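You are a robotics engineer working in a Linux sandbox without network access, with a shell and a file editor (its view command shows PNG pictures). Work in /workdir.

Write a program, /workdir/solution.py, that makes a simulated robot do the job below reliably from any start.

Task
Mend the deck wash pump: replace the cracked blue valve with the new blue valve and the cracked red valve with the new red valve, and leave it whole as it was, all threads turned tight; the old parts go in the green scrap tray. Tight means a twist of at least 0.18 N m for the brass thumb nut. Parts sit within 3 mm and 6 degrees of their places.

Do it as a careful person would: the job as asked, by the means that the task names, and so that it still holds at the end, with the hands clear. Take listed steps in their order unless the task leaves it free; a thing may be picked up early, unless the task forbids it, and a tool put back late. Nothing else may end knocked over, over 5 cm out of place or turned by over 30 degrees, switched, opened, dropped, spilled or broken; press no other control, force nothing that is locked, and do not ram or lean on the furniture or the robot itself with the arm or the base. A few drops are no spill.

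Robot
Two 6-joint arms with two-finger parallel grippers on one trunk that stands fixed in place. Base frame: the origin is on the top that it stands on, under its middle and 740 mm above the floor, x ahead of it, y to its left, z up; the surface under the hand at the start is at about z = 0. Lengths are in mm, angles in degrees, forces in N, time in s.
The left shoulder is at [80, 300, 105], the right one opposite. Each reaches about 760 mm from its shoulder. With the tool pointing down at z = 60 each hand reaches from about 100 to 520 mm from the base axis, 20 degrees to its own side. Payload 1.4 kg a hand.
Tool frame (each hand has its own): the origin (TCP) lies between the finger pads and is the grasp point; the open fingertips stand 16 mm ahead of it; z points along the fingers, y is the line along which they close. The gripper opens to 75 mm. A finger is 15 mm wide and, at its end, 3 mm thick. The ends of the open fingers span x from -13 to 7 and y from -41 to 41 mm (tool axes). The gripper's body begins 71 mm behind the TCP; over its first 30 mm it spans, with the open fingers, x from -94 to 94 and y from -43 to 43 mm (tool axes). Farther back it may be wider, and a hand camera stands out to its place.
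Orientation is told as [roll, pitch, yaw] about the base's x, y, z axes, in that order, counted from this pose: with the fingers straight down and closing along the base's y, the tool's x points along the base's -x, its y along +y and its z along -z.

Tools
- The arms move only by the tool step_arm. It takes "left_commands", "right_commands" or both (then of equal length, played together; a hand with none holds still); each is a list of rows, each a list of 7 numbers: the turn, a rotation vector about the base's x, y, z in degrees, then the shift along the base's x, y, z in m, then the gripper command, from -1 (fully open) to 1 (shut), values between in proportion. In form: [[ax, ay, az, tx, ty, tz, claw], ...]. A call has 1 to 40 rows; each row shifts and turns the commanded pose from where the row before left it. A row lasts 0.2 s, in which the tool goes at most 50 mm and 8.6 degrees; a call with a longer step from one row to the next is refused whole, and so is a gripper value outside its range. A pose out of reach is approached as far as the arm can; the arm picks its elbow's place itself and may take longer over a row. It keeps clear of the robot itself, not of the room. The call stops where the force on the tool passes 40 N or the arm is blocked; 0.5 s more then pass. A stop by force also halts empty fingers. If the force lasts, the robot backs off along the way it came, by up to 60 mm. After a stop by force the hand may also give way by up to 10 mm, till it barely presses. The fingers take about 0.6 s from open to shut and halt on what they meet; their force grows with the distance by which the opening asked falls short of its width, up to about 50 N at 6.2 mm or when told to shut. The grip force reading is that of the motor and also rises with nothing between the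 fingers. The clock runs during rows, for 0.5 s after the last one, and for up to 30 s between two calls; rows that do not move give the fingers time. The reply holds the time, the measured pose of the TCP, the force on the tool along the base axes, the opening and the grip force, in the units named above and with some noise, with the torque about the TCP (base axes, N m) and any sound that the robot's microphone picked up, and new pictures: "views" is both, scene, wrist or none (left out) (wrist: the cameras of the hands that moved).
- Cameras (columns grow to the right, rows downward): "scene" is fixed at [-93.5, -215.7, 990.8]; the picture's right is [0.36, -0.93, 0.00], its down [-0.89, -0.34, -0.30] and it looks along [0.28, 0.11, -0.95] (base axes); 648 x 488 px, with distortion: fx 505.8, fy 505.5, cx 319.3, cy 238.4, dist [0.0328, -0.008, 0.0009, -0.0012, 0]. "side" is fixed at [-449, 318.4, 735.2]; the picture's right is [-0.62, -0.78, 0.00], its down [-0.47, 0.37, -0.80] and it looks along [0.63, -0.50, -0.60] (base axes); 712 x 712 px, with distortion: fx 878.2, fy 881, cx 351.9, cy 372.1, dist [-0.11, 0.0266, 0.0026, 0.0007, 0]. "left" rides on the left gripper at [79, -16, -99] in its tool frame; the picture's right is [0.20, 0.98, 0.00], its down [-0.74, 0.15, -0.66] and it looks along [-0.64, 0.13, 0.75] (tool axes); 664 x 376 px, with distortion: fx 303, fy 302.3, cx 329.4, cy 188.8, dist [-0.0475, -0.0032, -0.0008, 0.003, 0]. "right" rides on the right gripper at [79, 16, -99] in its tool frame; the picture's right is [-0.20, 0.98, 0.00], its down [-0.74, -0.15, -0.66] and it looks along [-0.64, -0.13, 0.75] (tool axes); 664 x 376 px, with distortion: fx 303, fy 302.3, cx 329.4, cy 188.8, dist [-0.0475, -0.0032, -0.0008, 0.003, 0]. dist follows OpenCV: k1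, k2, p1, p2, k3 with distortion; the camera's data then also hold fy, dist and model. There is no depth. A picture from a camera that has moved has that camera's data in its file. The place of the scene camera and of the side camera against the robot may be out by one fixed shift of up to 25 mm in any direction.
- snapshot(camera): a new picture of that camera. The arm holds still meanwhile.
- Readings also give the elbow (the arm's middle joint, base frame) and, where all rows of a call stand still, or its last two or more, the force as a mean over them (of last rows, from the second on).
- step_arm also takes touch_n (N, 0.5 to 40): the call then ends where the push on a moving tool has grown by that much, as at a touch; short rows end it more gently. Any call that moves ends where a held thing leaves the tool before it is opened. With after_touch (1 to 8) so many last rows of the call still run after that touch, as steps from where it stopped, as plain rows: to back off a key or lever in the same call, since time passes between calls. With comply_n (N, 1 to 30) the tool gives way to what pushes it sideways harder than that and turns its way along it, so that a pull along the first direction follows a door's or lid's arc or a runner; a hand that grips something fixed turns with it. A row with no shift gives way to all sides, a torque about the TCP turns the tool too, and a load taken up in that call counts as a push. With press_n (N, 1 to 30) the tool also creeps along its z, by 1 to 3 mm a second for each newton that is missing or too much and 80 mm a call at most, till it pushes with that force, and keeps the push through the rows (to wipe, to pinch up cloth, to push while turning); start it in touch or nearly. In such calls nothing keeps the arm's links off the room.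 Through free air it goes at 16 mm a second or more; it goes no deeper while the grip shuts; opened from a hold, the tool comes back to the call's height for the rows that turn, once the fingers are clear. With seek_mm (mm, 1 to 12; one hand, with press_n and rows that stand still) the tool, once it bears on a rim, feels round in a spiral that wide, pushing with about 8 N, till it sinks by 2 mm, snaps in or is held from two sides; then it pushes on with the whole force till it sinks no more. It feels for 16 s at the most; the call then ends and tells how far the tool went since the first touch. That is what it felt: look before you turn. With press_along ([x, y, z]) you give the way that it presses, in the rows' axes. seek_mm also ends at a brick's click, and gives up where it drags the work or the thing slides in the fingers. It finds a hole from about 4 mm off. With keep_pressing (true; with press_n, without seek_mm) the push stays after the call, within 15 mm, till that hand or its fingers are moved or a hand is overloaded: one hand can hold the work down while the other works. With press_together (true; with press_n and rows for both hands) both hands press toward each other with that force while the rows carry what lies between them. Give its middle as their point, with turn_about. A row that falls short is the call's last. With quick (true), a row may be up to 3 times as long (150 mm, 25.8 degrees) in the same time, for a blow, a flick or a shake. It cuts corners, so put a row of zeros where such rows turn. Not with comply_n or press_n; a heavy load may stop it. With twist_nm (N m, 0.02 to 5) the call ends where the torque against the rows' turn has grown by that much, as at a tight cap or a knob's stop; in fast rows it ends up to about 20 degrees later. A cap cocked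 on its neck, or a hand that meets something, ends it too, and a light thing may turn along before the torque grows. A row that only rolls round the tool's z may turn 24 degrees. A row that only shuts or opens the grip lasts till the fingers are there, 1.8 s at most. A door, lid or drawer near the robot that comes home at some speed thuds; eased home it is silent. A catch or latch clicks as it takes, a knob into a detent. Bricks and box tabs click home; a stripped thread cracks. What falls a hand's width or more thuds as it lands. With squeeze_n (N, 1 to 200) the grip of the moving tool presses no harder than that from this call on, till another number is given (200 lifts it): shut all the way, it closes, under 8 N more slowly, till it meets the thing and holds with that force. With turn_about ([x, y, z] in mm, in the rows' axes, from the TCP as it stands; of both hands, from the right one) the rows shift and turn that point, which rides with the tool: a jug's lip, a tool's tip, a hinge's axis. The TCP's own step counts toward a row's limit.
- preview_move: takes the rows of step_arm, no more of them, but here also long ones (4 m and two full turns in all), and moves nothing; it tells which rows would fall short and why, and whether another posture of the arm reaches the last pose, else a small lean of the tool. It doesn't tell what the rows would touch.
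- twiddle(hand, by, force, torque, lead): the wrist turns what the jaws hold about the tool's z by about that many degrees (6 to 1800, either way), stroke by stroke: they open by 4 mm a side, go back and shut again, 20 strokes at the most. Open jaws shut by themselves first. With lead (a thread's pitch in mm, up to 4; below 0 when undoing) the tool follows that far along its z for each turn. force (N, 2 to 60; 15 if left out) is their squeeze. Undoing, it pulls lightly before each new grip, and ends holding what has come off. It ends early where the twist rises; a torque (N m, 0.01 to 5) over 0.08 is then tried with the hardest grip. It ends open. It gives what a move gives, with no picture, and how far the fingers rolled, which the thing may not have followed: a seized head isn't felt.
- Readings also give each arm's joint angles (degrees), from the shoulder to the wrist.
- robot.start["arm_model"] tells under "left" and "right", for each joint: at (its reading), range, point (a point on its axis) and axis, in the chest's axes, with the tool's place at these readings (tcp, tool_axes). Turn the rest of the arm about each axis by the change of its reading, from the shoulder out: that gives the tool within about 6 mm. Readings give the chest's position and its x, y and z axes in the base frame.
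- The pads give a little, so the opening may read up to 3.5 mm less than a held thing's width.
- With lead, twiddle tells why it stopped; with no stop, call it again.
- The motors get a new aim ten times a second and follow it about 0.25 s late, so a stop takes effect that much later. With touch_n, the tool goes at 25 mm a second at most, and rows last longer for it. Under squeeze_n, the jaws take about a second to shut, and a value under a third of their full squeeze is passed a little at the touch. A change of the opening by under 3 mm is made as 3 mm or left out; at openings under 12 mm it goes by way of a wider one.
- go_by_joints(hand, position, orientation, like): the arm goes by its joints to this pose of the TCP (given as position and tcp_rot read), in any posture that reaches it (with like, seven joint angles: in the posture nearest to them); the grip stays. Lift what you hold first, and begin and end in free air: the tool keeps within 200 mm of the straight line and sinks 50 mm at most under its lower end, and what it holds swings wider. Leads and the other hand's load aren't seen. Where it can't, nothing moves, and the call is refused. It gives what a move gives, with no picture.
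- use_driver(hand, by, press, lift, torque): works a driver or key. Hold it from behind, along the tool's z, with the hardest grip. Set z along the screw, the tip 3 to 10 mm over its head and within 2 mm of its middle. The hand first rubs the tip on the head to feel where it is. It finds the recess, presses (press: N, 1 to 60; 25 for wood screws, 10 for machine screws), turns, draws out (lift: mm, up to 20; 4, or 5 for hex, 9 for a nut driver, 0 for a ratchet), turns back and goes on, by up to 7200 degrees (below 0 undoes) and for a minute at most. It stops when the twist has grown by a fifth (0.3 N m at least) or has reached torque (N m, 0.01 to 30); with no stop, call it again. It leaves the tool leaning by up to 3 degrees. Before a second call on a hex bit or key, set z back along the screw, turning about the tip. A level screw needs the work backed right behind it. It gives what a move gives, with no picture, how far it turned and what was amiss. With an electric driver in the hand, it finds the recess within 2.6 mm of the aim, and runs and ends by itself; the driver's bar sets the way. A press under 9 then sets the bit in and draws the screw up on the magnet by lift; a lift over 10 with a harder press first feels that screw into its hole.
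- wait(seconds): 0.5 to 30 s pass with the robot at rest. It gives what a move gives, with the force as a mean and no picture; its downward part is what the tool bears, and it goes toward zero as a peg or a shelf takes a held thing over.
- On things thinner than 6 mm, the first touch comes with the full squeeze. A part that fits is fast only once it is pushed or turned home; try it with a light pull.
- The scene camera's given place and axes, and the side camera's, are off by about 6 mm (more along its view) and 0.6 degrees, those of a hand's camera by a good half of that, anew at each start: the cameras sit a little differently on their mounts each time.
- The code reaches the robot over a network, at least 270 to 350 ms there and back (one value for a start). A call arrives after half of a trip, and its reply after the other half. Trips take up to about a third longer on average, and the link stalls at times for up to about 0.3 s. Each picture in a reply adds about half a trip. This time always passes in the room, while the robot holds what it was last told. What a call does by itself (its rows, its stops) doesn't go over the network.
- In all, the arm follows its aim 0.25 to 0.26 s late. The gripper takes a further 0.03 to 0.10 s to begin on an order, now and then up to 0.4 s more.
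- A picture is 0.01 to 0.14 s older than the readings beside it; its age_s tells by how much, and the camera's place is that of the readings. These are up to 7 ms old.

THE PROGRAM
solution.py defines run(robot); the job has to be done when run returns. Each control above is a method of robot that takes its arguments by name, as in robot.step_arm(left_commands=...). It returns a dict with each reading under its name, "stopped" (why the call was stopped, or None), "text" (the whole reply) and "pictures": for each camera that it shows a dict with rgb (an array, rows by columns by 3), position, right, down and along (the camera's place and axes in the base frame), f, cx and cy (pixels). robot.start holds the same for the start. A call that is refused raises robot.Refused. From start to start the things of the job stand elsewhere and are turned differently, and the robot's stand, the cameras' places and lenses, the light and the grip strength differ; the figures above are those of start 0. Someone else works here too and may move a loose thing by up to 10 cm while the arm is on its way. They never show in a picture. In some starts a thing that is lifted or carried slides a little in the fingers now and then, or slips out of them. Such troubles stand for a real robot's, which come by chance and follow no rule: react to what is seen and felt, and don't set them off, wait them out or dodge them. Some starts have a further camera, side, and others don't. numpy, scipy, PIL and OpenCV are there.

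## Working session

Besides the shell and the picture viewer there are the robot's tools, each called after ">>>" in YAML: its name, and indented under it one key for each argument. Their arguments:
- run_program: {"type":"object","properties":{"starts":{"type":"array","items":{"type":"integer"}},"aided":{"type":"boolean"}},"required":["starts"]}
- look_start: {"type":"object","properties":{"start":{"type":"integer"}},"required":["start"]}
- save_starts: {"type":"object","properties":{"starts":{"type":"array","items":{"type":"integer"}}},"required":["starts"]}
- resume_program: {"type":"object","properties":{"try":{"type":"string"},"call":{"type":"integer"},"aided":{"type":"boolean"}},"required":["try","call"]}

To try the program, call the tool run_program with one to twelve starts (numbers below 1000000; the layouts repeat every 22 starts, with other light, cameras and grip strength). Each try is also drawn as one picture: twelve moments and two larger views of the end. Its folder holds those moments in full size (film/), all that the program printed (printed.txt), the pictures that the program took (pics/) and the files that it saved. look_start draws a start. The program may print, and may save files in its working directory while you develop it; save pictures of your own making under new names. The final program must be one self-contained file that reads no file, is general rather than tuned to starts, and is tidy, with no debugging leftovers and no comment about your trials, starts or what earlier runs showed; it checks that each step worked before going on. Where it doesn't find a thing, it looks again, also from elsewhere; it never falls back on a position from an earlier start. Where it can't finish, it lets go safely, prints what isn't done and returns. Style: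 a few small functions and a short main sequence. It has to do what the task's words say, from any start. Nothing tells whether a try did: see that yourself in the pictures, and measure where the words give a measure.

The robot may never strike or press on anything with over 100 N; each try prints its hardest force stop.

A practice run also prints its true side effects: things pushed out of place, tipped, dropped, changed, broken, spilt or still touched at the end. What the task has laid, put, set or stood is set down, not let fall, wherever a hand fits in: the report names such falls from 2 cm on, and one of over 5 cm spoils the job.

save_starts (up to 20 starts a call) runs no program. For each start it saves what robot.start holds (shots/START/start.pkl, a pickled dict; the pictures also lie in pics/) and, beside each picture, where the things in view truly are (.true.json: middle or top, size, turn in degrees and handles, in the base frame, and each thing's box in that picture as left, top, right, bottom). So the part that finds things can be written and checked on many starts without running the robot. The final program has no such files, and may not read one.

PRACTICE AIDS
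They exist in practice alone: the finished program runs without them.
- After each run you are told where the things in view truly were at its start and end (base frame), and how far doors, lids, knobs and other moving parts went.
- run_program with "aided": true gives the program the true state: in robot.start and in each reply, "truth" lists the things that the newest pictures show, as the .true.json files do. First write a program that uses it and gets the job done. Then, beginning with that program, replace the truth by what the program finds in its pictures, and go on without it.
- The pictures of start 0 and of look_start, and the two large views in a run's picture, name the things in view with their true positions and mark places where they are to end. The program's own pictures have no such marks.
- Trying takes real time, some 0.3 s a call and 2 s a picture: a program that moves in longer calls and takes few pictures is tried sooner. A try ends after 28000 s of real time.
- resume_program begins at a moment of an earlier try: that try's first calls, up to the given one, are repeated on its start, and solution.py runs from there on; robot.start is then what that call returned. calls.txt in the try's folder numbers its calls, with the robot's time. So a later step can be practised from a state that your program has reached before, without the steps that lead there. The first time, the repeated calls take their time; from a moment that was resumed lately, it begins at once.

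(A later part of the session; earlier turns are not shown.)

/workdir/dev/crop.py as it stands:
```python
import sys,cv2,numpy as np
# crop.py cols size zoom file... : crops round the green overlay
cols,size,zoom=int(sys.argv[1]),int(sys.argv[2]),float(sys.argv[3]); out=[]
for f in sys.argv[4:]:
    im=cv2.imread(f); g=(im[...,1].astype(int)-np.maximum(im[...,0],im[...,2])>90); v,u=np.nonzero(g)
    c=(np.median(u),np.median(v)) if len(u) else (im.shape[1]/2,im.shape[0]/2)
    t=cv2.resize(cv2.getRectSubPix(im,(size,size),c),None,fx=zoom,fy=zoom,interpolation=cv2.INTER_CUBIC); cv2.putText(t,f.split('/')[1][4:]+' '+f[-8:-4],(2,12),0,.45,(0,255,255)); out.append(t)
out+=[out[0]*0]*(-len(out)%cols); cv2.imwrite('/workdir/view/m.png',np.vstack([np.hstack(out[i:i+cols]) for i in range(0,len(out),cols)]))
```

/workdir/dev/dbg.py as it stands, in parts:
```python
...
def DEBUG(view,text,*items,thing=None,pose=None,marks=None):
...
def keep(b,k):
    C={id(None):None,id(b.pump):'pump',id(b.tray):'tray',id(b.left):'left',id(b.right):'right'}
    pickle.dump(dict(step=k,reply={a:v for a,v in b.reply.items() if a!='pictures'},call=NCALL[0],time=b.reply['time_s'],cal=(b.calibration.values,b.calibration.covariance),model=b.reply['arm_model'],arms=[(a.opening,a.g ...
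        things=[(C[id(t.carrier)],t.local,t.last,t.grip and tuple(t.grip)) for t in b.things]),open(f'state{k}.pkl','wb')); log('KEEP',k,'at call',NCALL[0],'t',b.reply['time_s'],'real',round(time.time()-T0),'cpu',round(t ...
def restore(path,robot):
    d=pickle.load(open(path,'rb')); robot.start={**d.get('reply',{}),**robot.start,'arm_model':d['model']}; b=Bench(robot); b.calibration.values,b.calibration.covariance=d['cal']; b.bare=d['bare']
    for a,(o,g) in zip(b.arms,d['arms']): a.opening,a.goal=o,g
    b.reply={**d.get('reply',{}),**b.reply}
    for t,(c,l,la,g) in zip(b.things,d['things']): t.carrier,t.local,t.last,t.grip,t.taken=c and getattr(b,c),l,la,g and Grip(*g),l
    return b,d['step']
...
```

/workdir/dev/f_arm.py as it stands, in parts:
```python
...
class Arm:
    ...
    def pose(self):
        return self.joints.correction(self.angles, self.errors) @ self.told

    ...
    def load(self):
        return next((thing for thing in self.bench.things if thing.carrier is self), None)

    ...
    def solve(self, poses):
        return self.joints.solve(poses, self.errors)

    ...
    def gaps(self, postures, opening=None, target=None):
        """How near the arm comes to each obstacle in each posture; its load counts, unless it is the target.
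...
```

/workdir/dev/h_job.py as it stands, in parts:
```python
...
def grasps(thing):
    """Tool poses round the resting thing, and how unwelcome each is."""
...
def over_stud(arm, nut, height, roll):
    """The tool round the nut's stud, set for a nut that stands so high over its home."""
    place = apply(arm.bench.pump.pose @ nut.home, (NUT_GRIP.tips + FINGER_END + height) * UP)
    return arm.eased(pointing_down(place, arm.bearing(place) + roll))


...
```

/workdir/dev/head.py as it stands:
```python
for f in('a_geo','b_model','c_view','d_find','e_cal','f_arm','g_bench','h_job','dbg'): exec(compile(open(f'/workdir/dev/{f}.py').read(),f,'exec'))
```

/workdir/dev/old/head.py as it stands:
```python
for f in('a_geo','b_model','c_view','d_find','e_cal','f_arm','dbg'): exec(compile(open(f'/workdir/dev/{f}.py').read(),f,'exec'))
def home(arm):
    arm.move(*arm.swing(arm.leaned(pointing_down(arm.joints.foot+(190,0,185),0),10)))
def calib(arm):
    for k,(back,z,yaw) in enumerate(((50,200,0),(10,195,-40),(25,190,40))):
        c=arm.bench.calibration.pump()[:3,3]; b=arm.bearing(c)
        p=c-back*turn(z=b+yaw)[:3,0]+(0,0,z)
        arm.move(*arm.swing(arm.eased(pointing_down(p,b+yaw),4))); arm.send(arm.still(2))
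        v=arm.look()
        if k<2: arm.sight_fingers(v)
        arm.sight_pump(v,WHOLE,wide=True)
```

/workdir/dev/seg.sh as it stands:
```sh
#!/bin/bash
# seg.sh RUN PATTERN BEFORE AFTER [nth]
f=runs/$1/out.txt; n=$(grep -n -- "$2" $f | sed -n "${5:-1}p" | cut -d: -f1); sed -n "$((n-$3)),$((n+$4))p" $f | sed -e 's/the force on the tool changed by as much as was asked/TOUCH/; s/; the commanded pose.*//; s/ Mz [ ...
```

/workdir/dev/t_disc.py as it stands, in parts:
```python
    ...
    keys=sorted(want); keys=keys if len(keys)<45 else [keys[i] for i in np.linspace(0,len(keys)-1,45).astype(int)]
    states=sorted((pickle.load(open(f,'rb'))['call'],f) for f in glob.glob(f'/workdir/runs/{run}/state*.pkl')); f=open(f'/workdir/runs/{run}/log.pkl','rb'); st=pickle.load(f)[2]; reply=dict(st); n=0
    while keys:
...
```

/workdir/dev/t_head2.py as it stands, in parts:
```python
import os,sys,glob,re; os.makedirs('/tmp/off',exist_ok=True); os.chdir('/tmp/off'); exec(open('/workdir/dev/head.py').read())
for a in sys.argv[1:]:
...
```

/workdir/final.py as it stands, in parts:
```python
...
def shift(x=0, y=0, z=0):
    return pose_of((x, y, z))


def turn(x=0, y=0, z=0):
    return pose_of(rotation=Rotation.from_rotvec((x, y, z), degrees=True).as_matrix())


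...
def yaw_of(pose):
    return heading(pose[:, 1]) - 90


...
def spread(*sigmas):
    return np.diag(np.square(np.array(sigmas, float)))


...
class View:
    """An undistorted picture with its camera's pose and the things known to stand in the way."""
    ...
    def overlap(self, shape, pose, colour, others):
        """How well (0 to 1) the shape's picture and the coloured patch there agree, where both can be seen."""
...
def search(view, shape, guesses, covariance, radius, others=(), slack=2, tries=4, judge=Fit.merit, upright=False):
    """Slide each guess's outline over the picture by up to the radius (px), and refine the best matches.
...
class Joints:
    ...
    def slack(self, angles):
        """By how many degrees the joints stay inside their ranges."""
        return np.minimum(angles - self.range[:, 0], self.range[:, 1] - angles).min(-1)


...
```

```bash
cd /workdir; W=170 bash dev/seg.sh 032_start127 "d081 #294" 22 1 | grep -v "touch_n': 10" | cut -c1-160; python dev/crop.py 4 230 1.5 runs/032_start127/dbg/d0{73,75,79,81}.jpg runs/031_start17/dbg/d0{70,91}.jpg runs/031_start20/dbg/d{117,099}.jpg
```

```text
grasp miss [-0.5   0.01 -0.21  0.2   1.36  0.25] lean [12. -0.] lift 105
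  #279 step r 1 {'squeeze_n': 30} t597.0 p[13.4, -129.3, 36.3] F[-0.4, -0.5, 0.3] w12.7 
  #280 step r 16  t601.0 p[13.1, -127.9, 137.9] F[0.6, -0.4, -0.7] w12.7 
[d075 #281] new red valve 0.21 16 col 0.57 t0 d [-0.1  -0.43 -4.57] true [20.0, -124.0, 114.0] y-74 t0 err [ 5.  -1.9 -3. ]
  #283 step r 19  t607.4 p[124.6, -61.9, 182.5] F[-0.5, -1.5, -1.3] w12.7 
[d076 #286] pump right 0.57 152 [ 0.06  0.04 -0.21 -0.25  0.88  0.22]
[d077 #286] new red valve 0.16 11 col 0.60 t0 d [-0.11 -0.04 -3.94] true [138.0, -56.0, 129.0] y-148 t1 err [ 0.6 -4.  -4.8]
line up new red valve [ 0.26  0.16 -0.01  0.23  0.85  6.85]
[d078 #289] pump right 0.61 174 [-0.03  0.05 -0.07 -0.03  0.37  0.21]
[d079 #289] new red valve 0.16 11 col 0.58 t0 d [-0.25 -0.04 -4.22] true [138.0, -56.0, 122.0] y-148 t1 err [ 0.8 -4.4 -5.3]
line up new red valve [ 0.14 -0.13  0.   -0.    0.29 -0.35]
  #290 step r 9 {'touch_n': 6} t617.9 p[127.2, -59.0, 134.9] F[-1.1, -1.0, 1.0] w12.7 stopped in row 7 (right hand): TOUCH
fit in new red valve [ 0.21 -0.49 -0.13  0.21 -0.1   4.73]
  #291 step r 3 {'press_n': 8, 'seek_mm': 4, 'press_along': [0, 0, -1]} t635.5 p[125.2, -59.3, 133.5] F[0.6, 0.6, 9.2] w12.7 the right tool went since the first
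sought new red valve [-0.67 -1.65  0.    0.09  1.03  3.37]
  #292 step r 1  t637.0 p[123.5, -61.1, 130.3] F[0.1, -0.9, 0.1] w20.8 
  #293 step r 4  t638.7 p[123.6, -60.8, 153.7] F[0.7, 0.1, -0.1] w20.8 
[d080 #294] pump right 0.61 178 [ 0.08  0.07  0.08  0.13 -0.63  0.03]
[d081 #294] new red valve 0.23 17 col 0.81 t0 d [-0.57 -0.37 -0.  ] true [132.0, -67.0, 105.0] y-179 t68 err [ 6.   6.3 -2.5]
  #295 step r 5  t641.7 p[122.7, -60.4, 182.0] F[0.3, -1.1, -0.6] w20.8 
```

View /workdir/view/m.png

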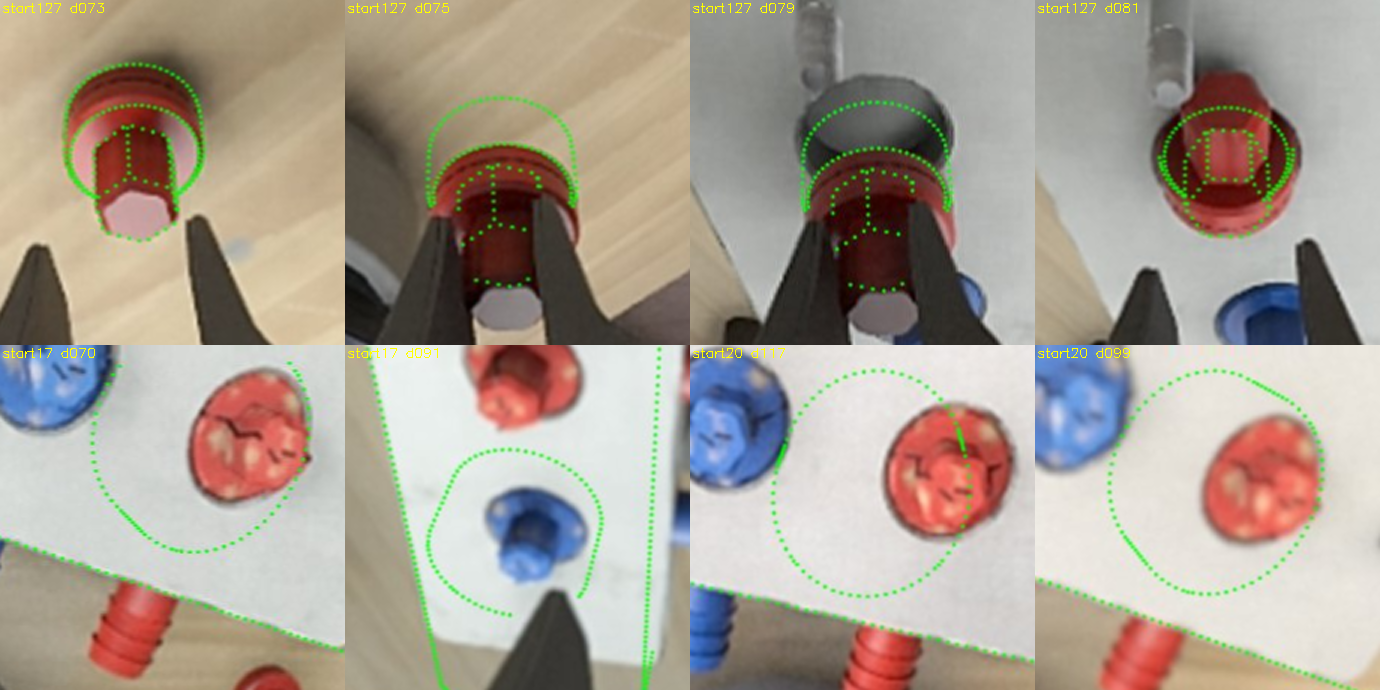

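```bash
cd /workdir; cat > /tmp/s.py <<'EOF'
import re,glob,numpy as np
H=[];F=[];N=[]
for f in sorted(glob.glob('runs/029*/out.txt')+glob.glob('runs/032*/out.txt')):
    L=open(f).read().split('\n'); held=False; lastv=None
    for l in L:
        m=re.match(r'\[d(\d+) #(\d+)\] (.*?) ([\d.]+) (\d+) col ([\d.]+) t(\d+) d \[(.*?)\] true \[(.*?)\] y(\S+) t(\S+) err \[(.*?)\]',l)
        if m: lastv=(f[14:-8],m[1],float(m[4]),float(m[6]),round(float(m[8].split()[2]),1),round(float(m[12].split()[2]),1))
        if l.startswith('line up') and 'valve' in l: H.append(lastv)
        if l.startswith('line up') and 'nut' in l: N.append(lastv)
        if l.startswith('fitted') and 'valve' in l: F.append(lastv)
for n,A in(('held valve',H),('held nut',N),('seated',F)):
    a=np.array([x[2:] for x in A]); print(n,len(A),'share',np.percentile(a[:,0],[0,5,25,50]),'col',np.percentile(a[:,1],[0,5,25,50]))
    print('  ',sorted(A,key=lambda x:x[2]*x[3])[:9])
    if n!='seated': print('   slid',[x for x in A if abs(x[4])>2.5][:24])
EOF
python /tmp/s.py
```

```text
held valve 107 share [0.16  0.303 0.35  0.4  ] col [0.58  0.773 0.84  0.88 ]
   [('127', '079', 0.16, 0.58, -4.2, -5.3), ('127', '077', 0.16, 0.6, -3.9, -4.8), ('81', '097', 0.21, 0.68, -1.7, -2.3), ('126', '090', 0.24, 0.9, -0.4, -0.9), ('81', '101', 0.31, 0.7, -1.8, -2.3), ('120', '075', 0.32, 0.77, -0.0, 0.1), ('120', '077', 0.32, 0.77, 0.3, -0.3), ('126', '092', 0.28, 0.89, -0.5, -0.6), ('126', '088', 0.31, 0.85, -0.4, -0.9)]
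   slid [('19', '081', 0.38, 0.92, -8.5, -9.0), ('19', '083', 0.38, 0.94, -8.4, -8.7), ('57', '098', 0.33, 0.94, -2.8, -4.0), ('57', '100', 0.31, 0.94, -3.5, -3.9), ('74', '087', 0.48, 0.93, -4.1, -1.4), ('74', '089', 0.49, 0.94, -4.1, -1.9), ('81', '095', 0.33, 0.88, 2.9, 2.4), ('81', '099', 0.34, 0.88, 2.6, 1.7), ('127', '077', 0.16, 0.6, -3.9, -4.8), ('127', '079', 0.16, 0.58, -4.2, -5.3)]
held nut 105 share [0.3   0.382 0.45  0.49 ] col [0.56 0.78 0.82 0.86]
   [('113', '099', 0.3, 0.81, 0.8, 1.3), ('113', '101', 0.33, 0.81, 0.7, 1.5), ('119', '116', 0.51, 0.56, -0.8, 1.1), ('111', '106', 0.36, 0.82, 0.9, 1.0), ('112', '098', 0.38, 0.8, -1.0, -0.6), ('124', '163', 0.38, 0.85, -1.0, 0.0), ('119', '103', 0.42, 0.78, -0.5, -0.7), ('50', '145', 0.38, 0.87, -4.1, -0.7), ('50', '143', 0.39, 0.86, -4.0, -0.8)]
   slid [('50', '141', 0.41, 0.89, -3.2, -0.6), ('50', '143', 0.39, 0.86, -4.0, -0.8), ('50', '145', 0.38, 0.87, -4.1, -0.7), ('50', '147', 0.39, 0.86, -3.4, -0.1)]
seated 39 share [0.21  0.228 0.315 0.36 ] col [0.51  0.53  0.745 0.83 ]
   [('57', '102', 0.21, 0.87, 0.0, -0.5), ('127', '081', 0.23, 0.81, -0.0, -2.5), ('120', '057', 0.21, 0.92, -0.0, -0.5), ('117', '079', 0.24, 0.82, -0.0, -0.5), ('126', '094', 0.36, 0.59, 0.0, -0.5), ('120', '079', 0.39, 0.55, 0.0, -0.5), ('19', '085', 0.25, 0.87, 0.0, -3.5), ('126', '118', 0.29, 0.79, -0.0, -0.5), ('119', '084', 0.46, 0.53, 0.0, -0.5)]
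```

```bash
cd /workdir; python dev/crop.py 5 200 1.4 runs/029_start19/dbg/d0{81,85}.jpg runs/029_start57/dbg/d{098,102}.jpg runs/029_start81/dbg/d097.jpg runs/029_start74/dbg/d087.jpg runs/032_start120/dbg/d0{57,79}.jpg runs/032_start117/dbg/d079.jpg runs/032_start126/dbg/d094.jpg; W=170 bash dev/seg.sh 029_start19 "d081 " 8 8 | grep -E "^\[d|^[a-z]" | cut -c1-150
```

```text
grasp miss [ 0.04 -0.32  0.17 -0.43  0.54 -1.1 ] lean [-24.  -7.] lift 75
[d079 #278] new red valve 0.42 20 col 0.88 t7 d [ 0.94  0.94 -4.63] true [49.0, -177.0, 84.0] y-67 t3 err [-0.6  6.7 -0.8]
[d080 #282] pump right 0.62 190 [-0.72 -0.23  0.02 -2.11  1.57 -2.  ]
[d081 #282] new red valve 0.38 20 col 0.92 t0 d [-1.41 -0.97 -8.48] true [163.0, -67.0, 130.0] y106 t4 err [ 1.8  3.4 -9. ]
line up new red valve [ 0.41 -0.27 -0.44  2.73  2.18  5.51]
[d082 #284] pump right 0.65 205 [-0.48 -0.19  0.01 -1.14  0.99 -1.49]
[d083 #284] new red valve 0.38 19 col 0.94 t1 d [-1.35 -1.14 -8.38] true [160.0, -68.0, 124.0] y106 t5 err [ 2.   3.2 -8.7]
line up new red valve [-0.32  0.06 -0.28 -0.27 -0.44 -0.29]
fit in new red valve [-0.52  0.34 -0.22 -1.95 -1.52 -0.49]
```

View /workdir/view/m.png

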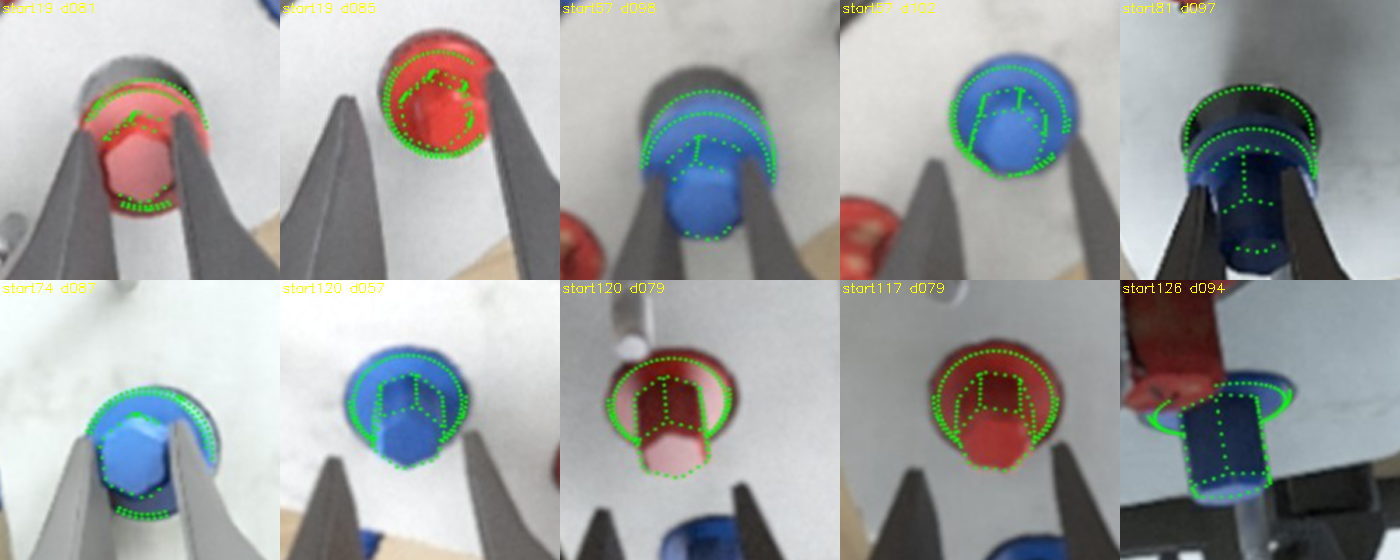

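```bash
cd /workdir; cat > dev/t_load.py <<'EOF'
"""t_load.py RUN:CALL ...: in-hand fits over x offsets, slides and tilts"""
import os,sys,glob,re; os.makedirs('/tmp/off',exist_ok=True); os.chdir('/tmp/off'); exec(open('/workdir/dev/head.py').read()); DEBUG=lambda *a,**k:None
for a in sys.argv[1:]:
    run,n,col,lean,side=a.split(':'); n=int(n); states=sorted((pickle.load(open(f,'rb'))['call'],f) for f in glob.glob(f'/workdir/runs/{run}/state*.pkl')); f=open(f'/workdir/runs/{run}/log.pkl','rb'); st=pickle.load(f)[2]; reply=dict(st)
    for i in range(n): name,k,r=pickle.load(f); reply.update(r)
    B,_=restore([s for cc,s in states if cc<=n][-1],type('R',(),{'start':st})()); B.reply.update(reply); arm=getattr(B,k['camera']); view=aim(arm,View(r['pictures'][arm.side]))
    th=B.new[col=='red']; th.put(np.eye(4)); th.grip=th.grips[0]; G,c=grasps(th); want=TOOL_DOWN@turn(y=-float(lean)); g=G[np.argmin(norm(G[:,:3,:3]-want[:3,:3],axis=(1,2)))]
    print(a)
    for slide in(0,4,8):
        row=[]
        for x in(-6,-4,-2,0,2,4):
            P=arm.pose@inv(g)@shift(-x,0,-slide); fit=search(view,VALVE,[P],spread(.02,.02,.02,.5,.5,1),0,[],upright=True); row.append('%.2f/%.2f'%(fit.share,view.overlap(VALVE,fit.pose,col,[])))
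        print(' slide',slide,*row)
EOF
python dev/t_load.py 032_start127:281:red:12:0 029_start19:282:red:-24:0
```

```text
032_start127:281:red:12:0
 slide 0 0.42/0.79 0.46/0.77 0.19/0.71 0.19/0.66 0.11/0.59 0.18/0.57
 slide 4 0.20/0.75 0.20/0.67 0.20/0.65 0.21/0.58 0.22/0.58 0.08/0.49
 slide 8 0.19/0.66 0.19/0.60 0.18/0.58 0.10/0.51 0.05/0.43 0.04/0.39
029_start19:282:red:-24:0
 slide 0 0.09/0.54 0.08/0.59 0.09/0.69 0.23/0.85 0.43/0.92 0.29/0.81
 slide 4 0.12/0.56 0.09/0.59 0.12/0.77 0.24/0.87 0.29/0.92 0.27/0.80
 slide 8 0.14/0.56 0.06/0.64 0.18/0.80 0.21/0.87 0.26/0.80 0.26/0.78
```

```bash
cd /workdir; W=170 bash dev/seg.sh 032_start127 "d075 #281" 12 0 | cut -c1-150 | grep -v "touch_n': 10"; python dev/crop.py 3 260 1.2 runs/032_start127/dbg/d07{3,4,5}.jpg
```

```text
[d073 #270] new red valve 0.56 56 col 0.69 t0 d [-1.7  -0.12 -0.23] true [30.0, -135.0, 13.0] y-92 t0 err [1.  1.  2.2]
  #275 step r 17 {'touch_n': 6} t591.1 p[20.0, -138.1, 31.9] F[0.5, -2.1, 1.9] w20.9 stopped in row 15 (right hand): TOUCH
level True -1.7192665649527967 [0.29 0.56 0.01 2.9  0.47 5.23]
  #276 step r 3  t592.5 p[18.8, -135.9, 37.2] F[0.3, -0.9, -1.6] w20.9 
[d074 #277] new red valve 0.19 15 col 0.88 t0 d [-5.18  7.69  0.4 ] true [30.0, -133.0, 19.0] y-91 t13 err [-4.2  6.7 -5.1]
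  #278 step r 6 {'touch_n': 8} t595.5 p[13.1, -130.3, 36.2] F[0.9, -1.1, -0.1] w20.9 
grasp miss [-0.5   0.01 -0.21  0.2   1.36  0.25] lean [12. -0.] lift 105
  #279 step r 1 {'squeeze_n': 30} t597.0 p[13.4, -129.3, 36.3] F[-0.4, -0.5, 0.3] w12.7 
  #280 step r 16  t601.0 p[13.1, -127.9, 137.9] F[0.6, -0.4, -0.7] w12.7 
[d075 #281] new red valve 0.21 16 col 0.57 t0 d [-0.1  -0.43 -4.57] true [20.0, -124.0, 114.0] y-74 t0 err [ 5.  -1.9 -3. ]
```

View /workdir/view/m.png

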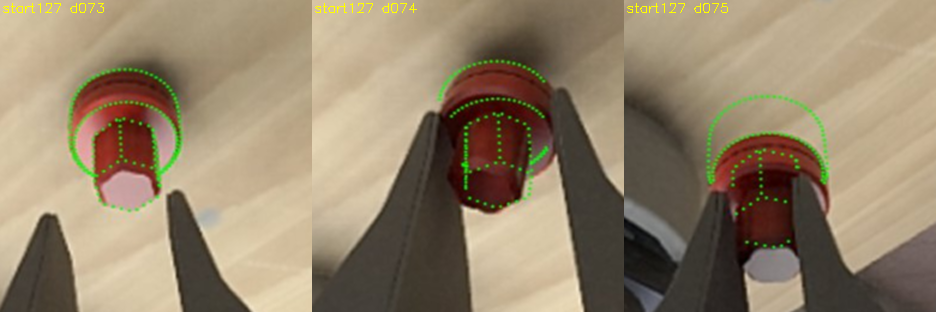

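```bash
cd /workdir; cat > dev/t_route.py <<'EOF'
import os,sys,glob,re; os.makedirs('/tmp/off',exist_ok=True); os.chdir('/tmp/off'); exec(open('/workdir/dev/head.py').read())
run='032_start124'; L=lib.load(run); B,_=restore(f'/workdir/runs/{run}/state11.pkl',type('R',(),{'start':L[0][2]})()); arm=B.right; nut=B.nuts[1]; nut.grip=NUT_GRIP
for i in range(len(L)):
    if i<=507: B.reply.update(L[i][2])
nut.put(shift(294,-69)); nut.put(nut.pose,arm)
for n in(508,510,512):
    B.reply.update(L[n][2]); arm.goal=arm.told; goal=arm.solve([over_stud(arm,nut,25,SWEEP)])[0]; print(n,arm.angles,arm.pose[:3,3],goal,arm.joints.slack(goal))
    start=arm.angles; first,last=(np.r_[e[0],arm.TUCKED[1:5],e[5]] for e in(start,goal)); square=[np.r_[e[0],arm.TUCKED[1:]] for e in(start,goal)]
    for vias in([],[first],[last],[first,last],square):
        S=[start,*vias,goal]; way=np.vstack([np.linspace(a,b,12) for a,b in zip(S,S[1:])]); g=arm.gaps(way); bad=np.flatnonzero(g.min(0)<=np.minimum(g[[0,-1]].min(0)-1,7)); print('  ',bad,g.min(0)[bad],g.argmin(0)[bad],g[0][bad])
print(B.leaflet.pose[:3,3],yaw_of(B.leaflet.pose))
EOF
python dev/t_route.py; tail -22 runs/032_start124/out.txt | grep -E "step" | cut -c1-110 | head -5
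```

```text
508 [ 46.8  21.6  79.8  80.3  87.6 -34. ] [292.72 -70.97 116.98] [  73.02   -7.85  102.32   87.     87.67 -118.61] -0.6130139719981287
   [] [] [] []
   [] [] [] []
   [] [] [] []
   [] [] [] []
   [] [] [] []
510 [ 46.9  16.8  71.   87.3  87.8 -33.6] [291.15 -71.92 180.58] [  73.02   -7.85  102.32   87.     87.67 -118.61] -0.6130139719981287
   [] [] [] []
   [] [] [] []
   [] [] [] []
   [] [] [] []
   [] [] [] []
512 [ 46.9  16.8  71.   87.3  87.8 -33.6] [291.15 -71.92 180.58] [  73.02   -7.85  102.32   87.     87.67 -118.61] -0.6130139719981287
   [] [] [] []
   [] [] [] []
   [] [] [] []
   [] [] [] []
   [] [] [] []
[345.98 -91.48   0.  ] -2.999999999999986
  #510 step r 4  t1041.4 p[293.9, -76.4, 183.9] F[0.8, 1.0, -0.2] Mz -0.03 w26.9 
  #513 step r 4  t1044.7 p[283.8, -86.0, 132.4] F[0.4, -1.1, -0.5] Mz -0.01 w10.5 heard: thud | stopped in row
  #516 step r 12  t1050.2 p[229.6, -298.0, 197.0] F[1.0, -0.9, 0.3] Mz -0.01 w0.0 
```

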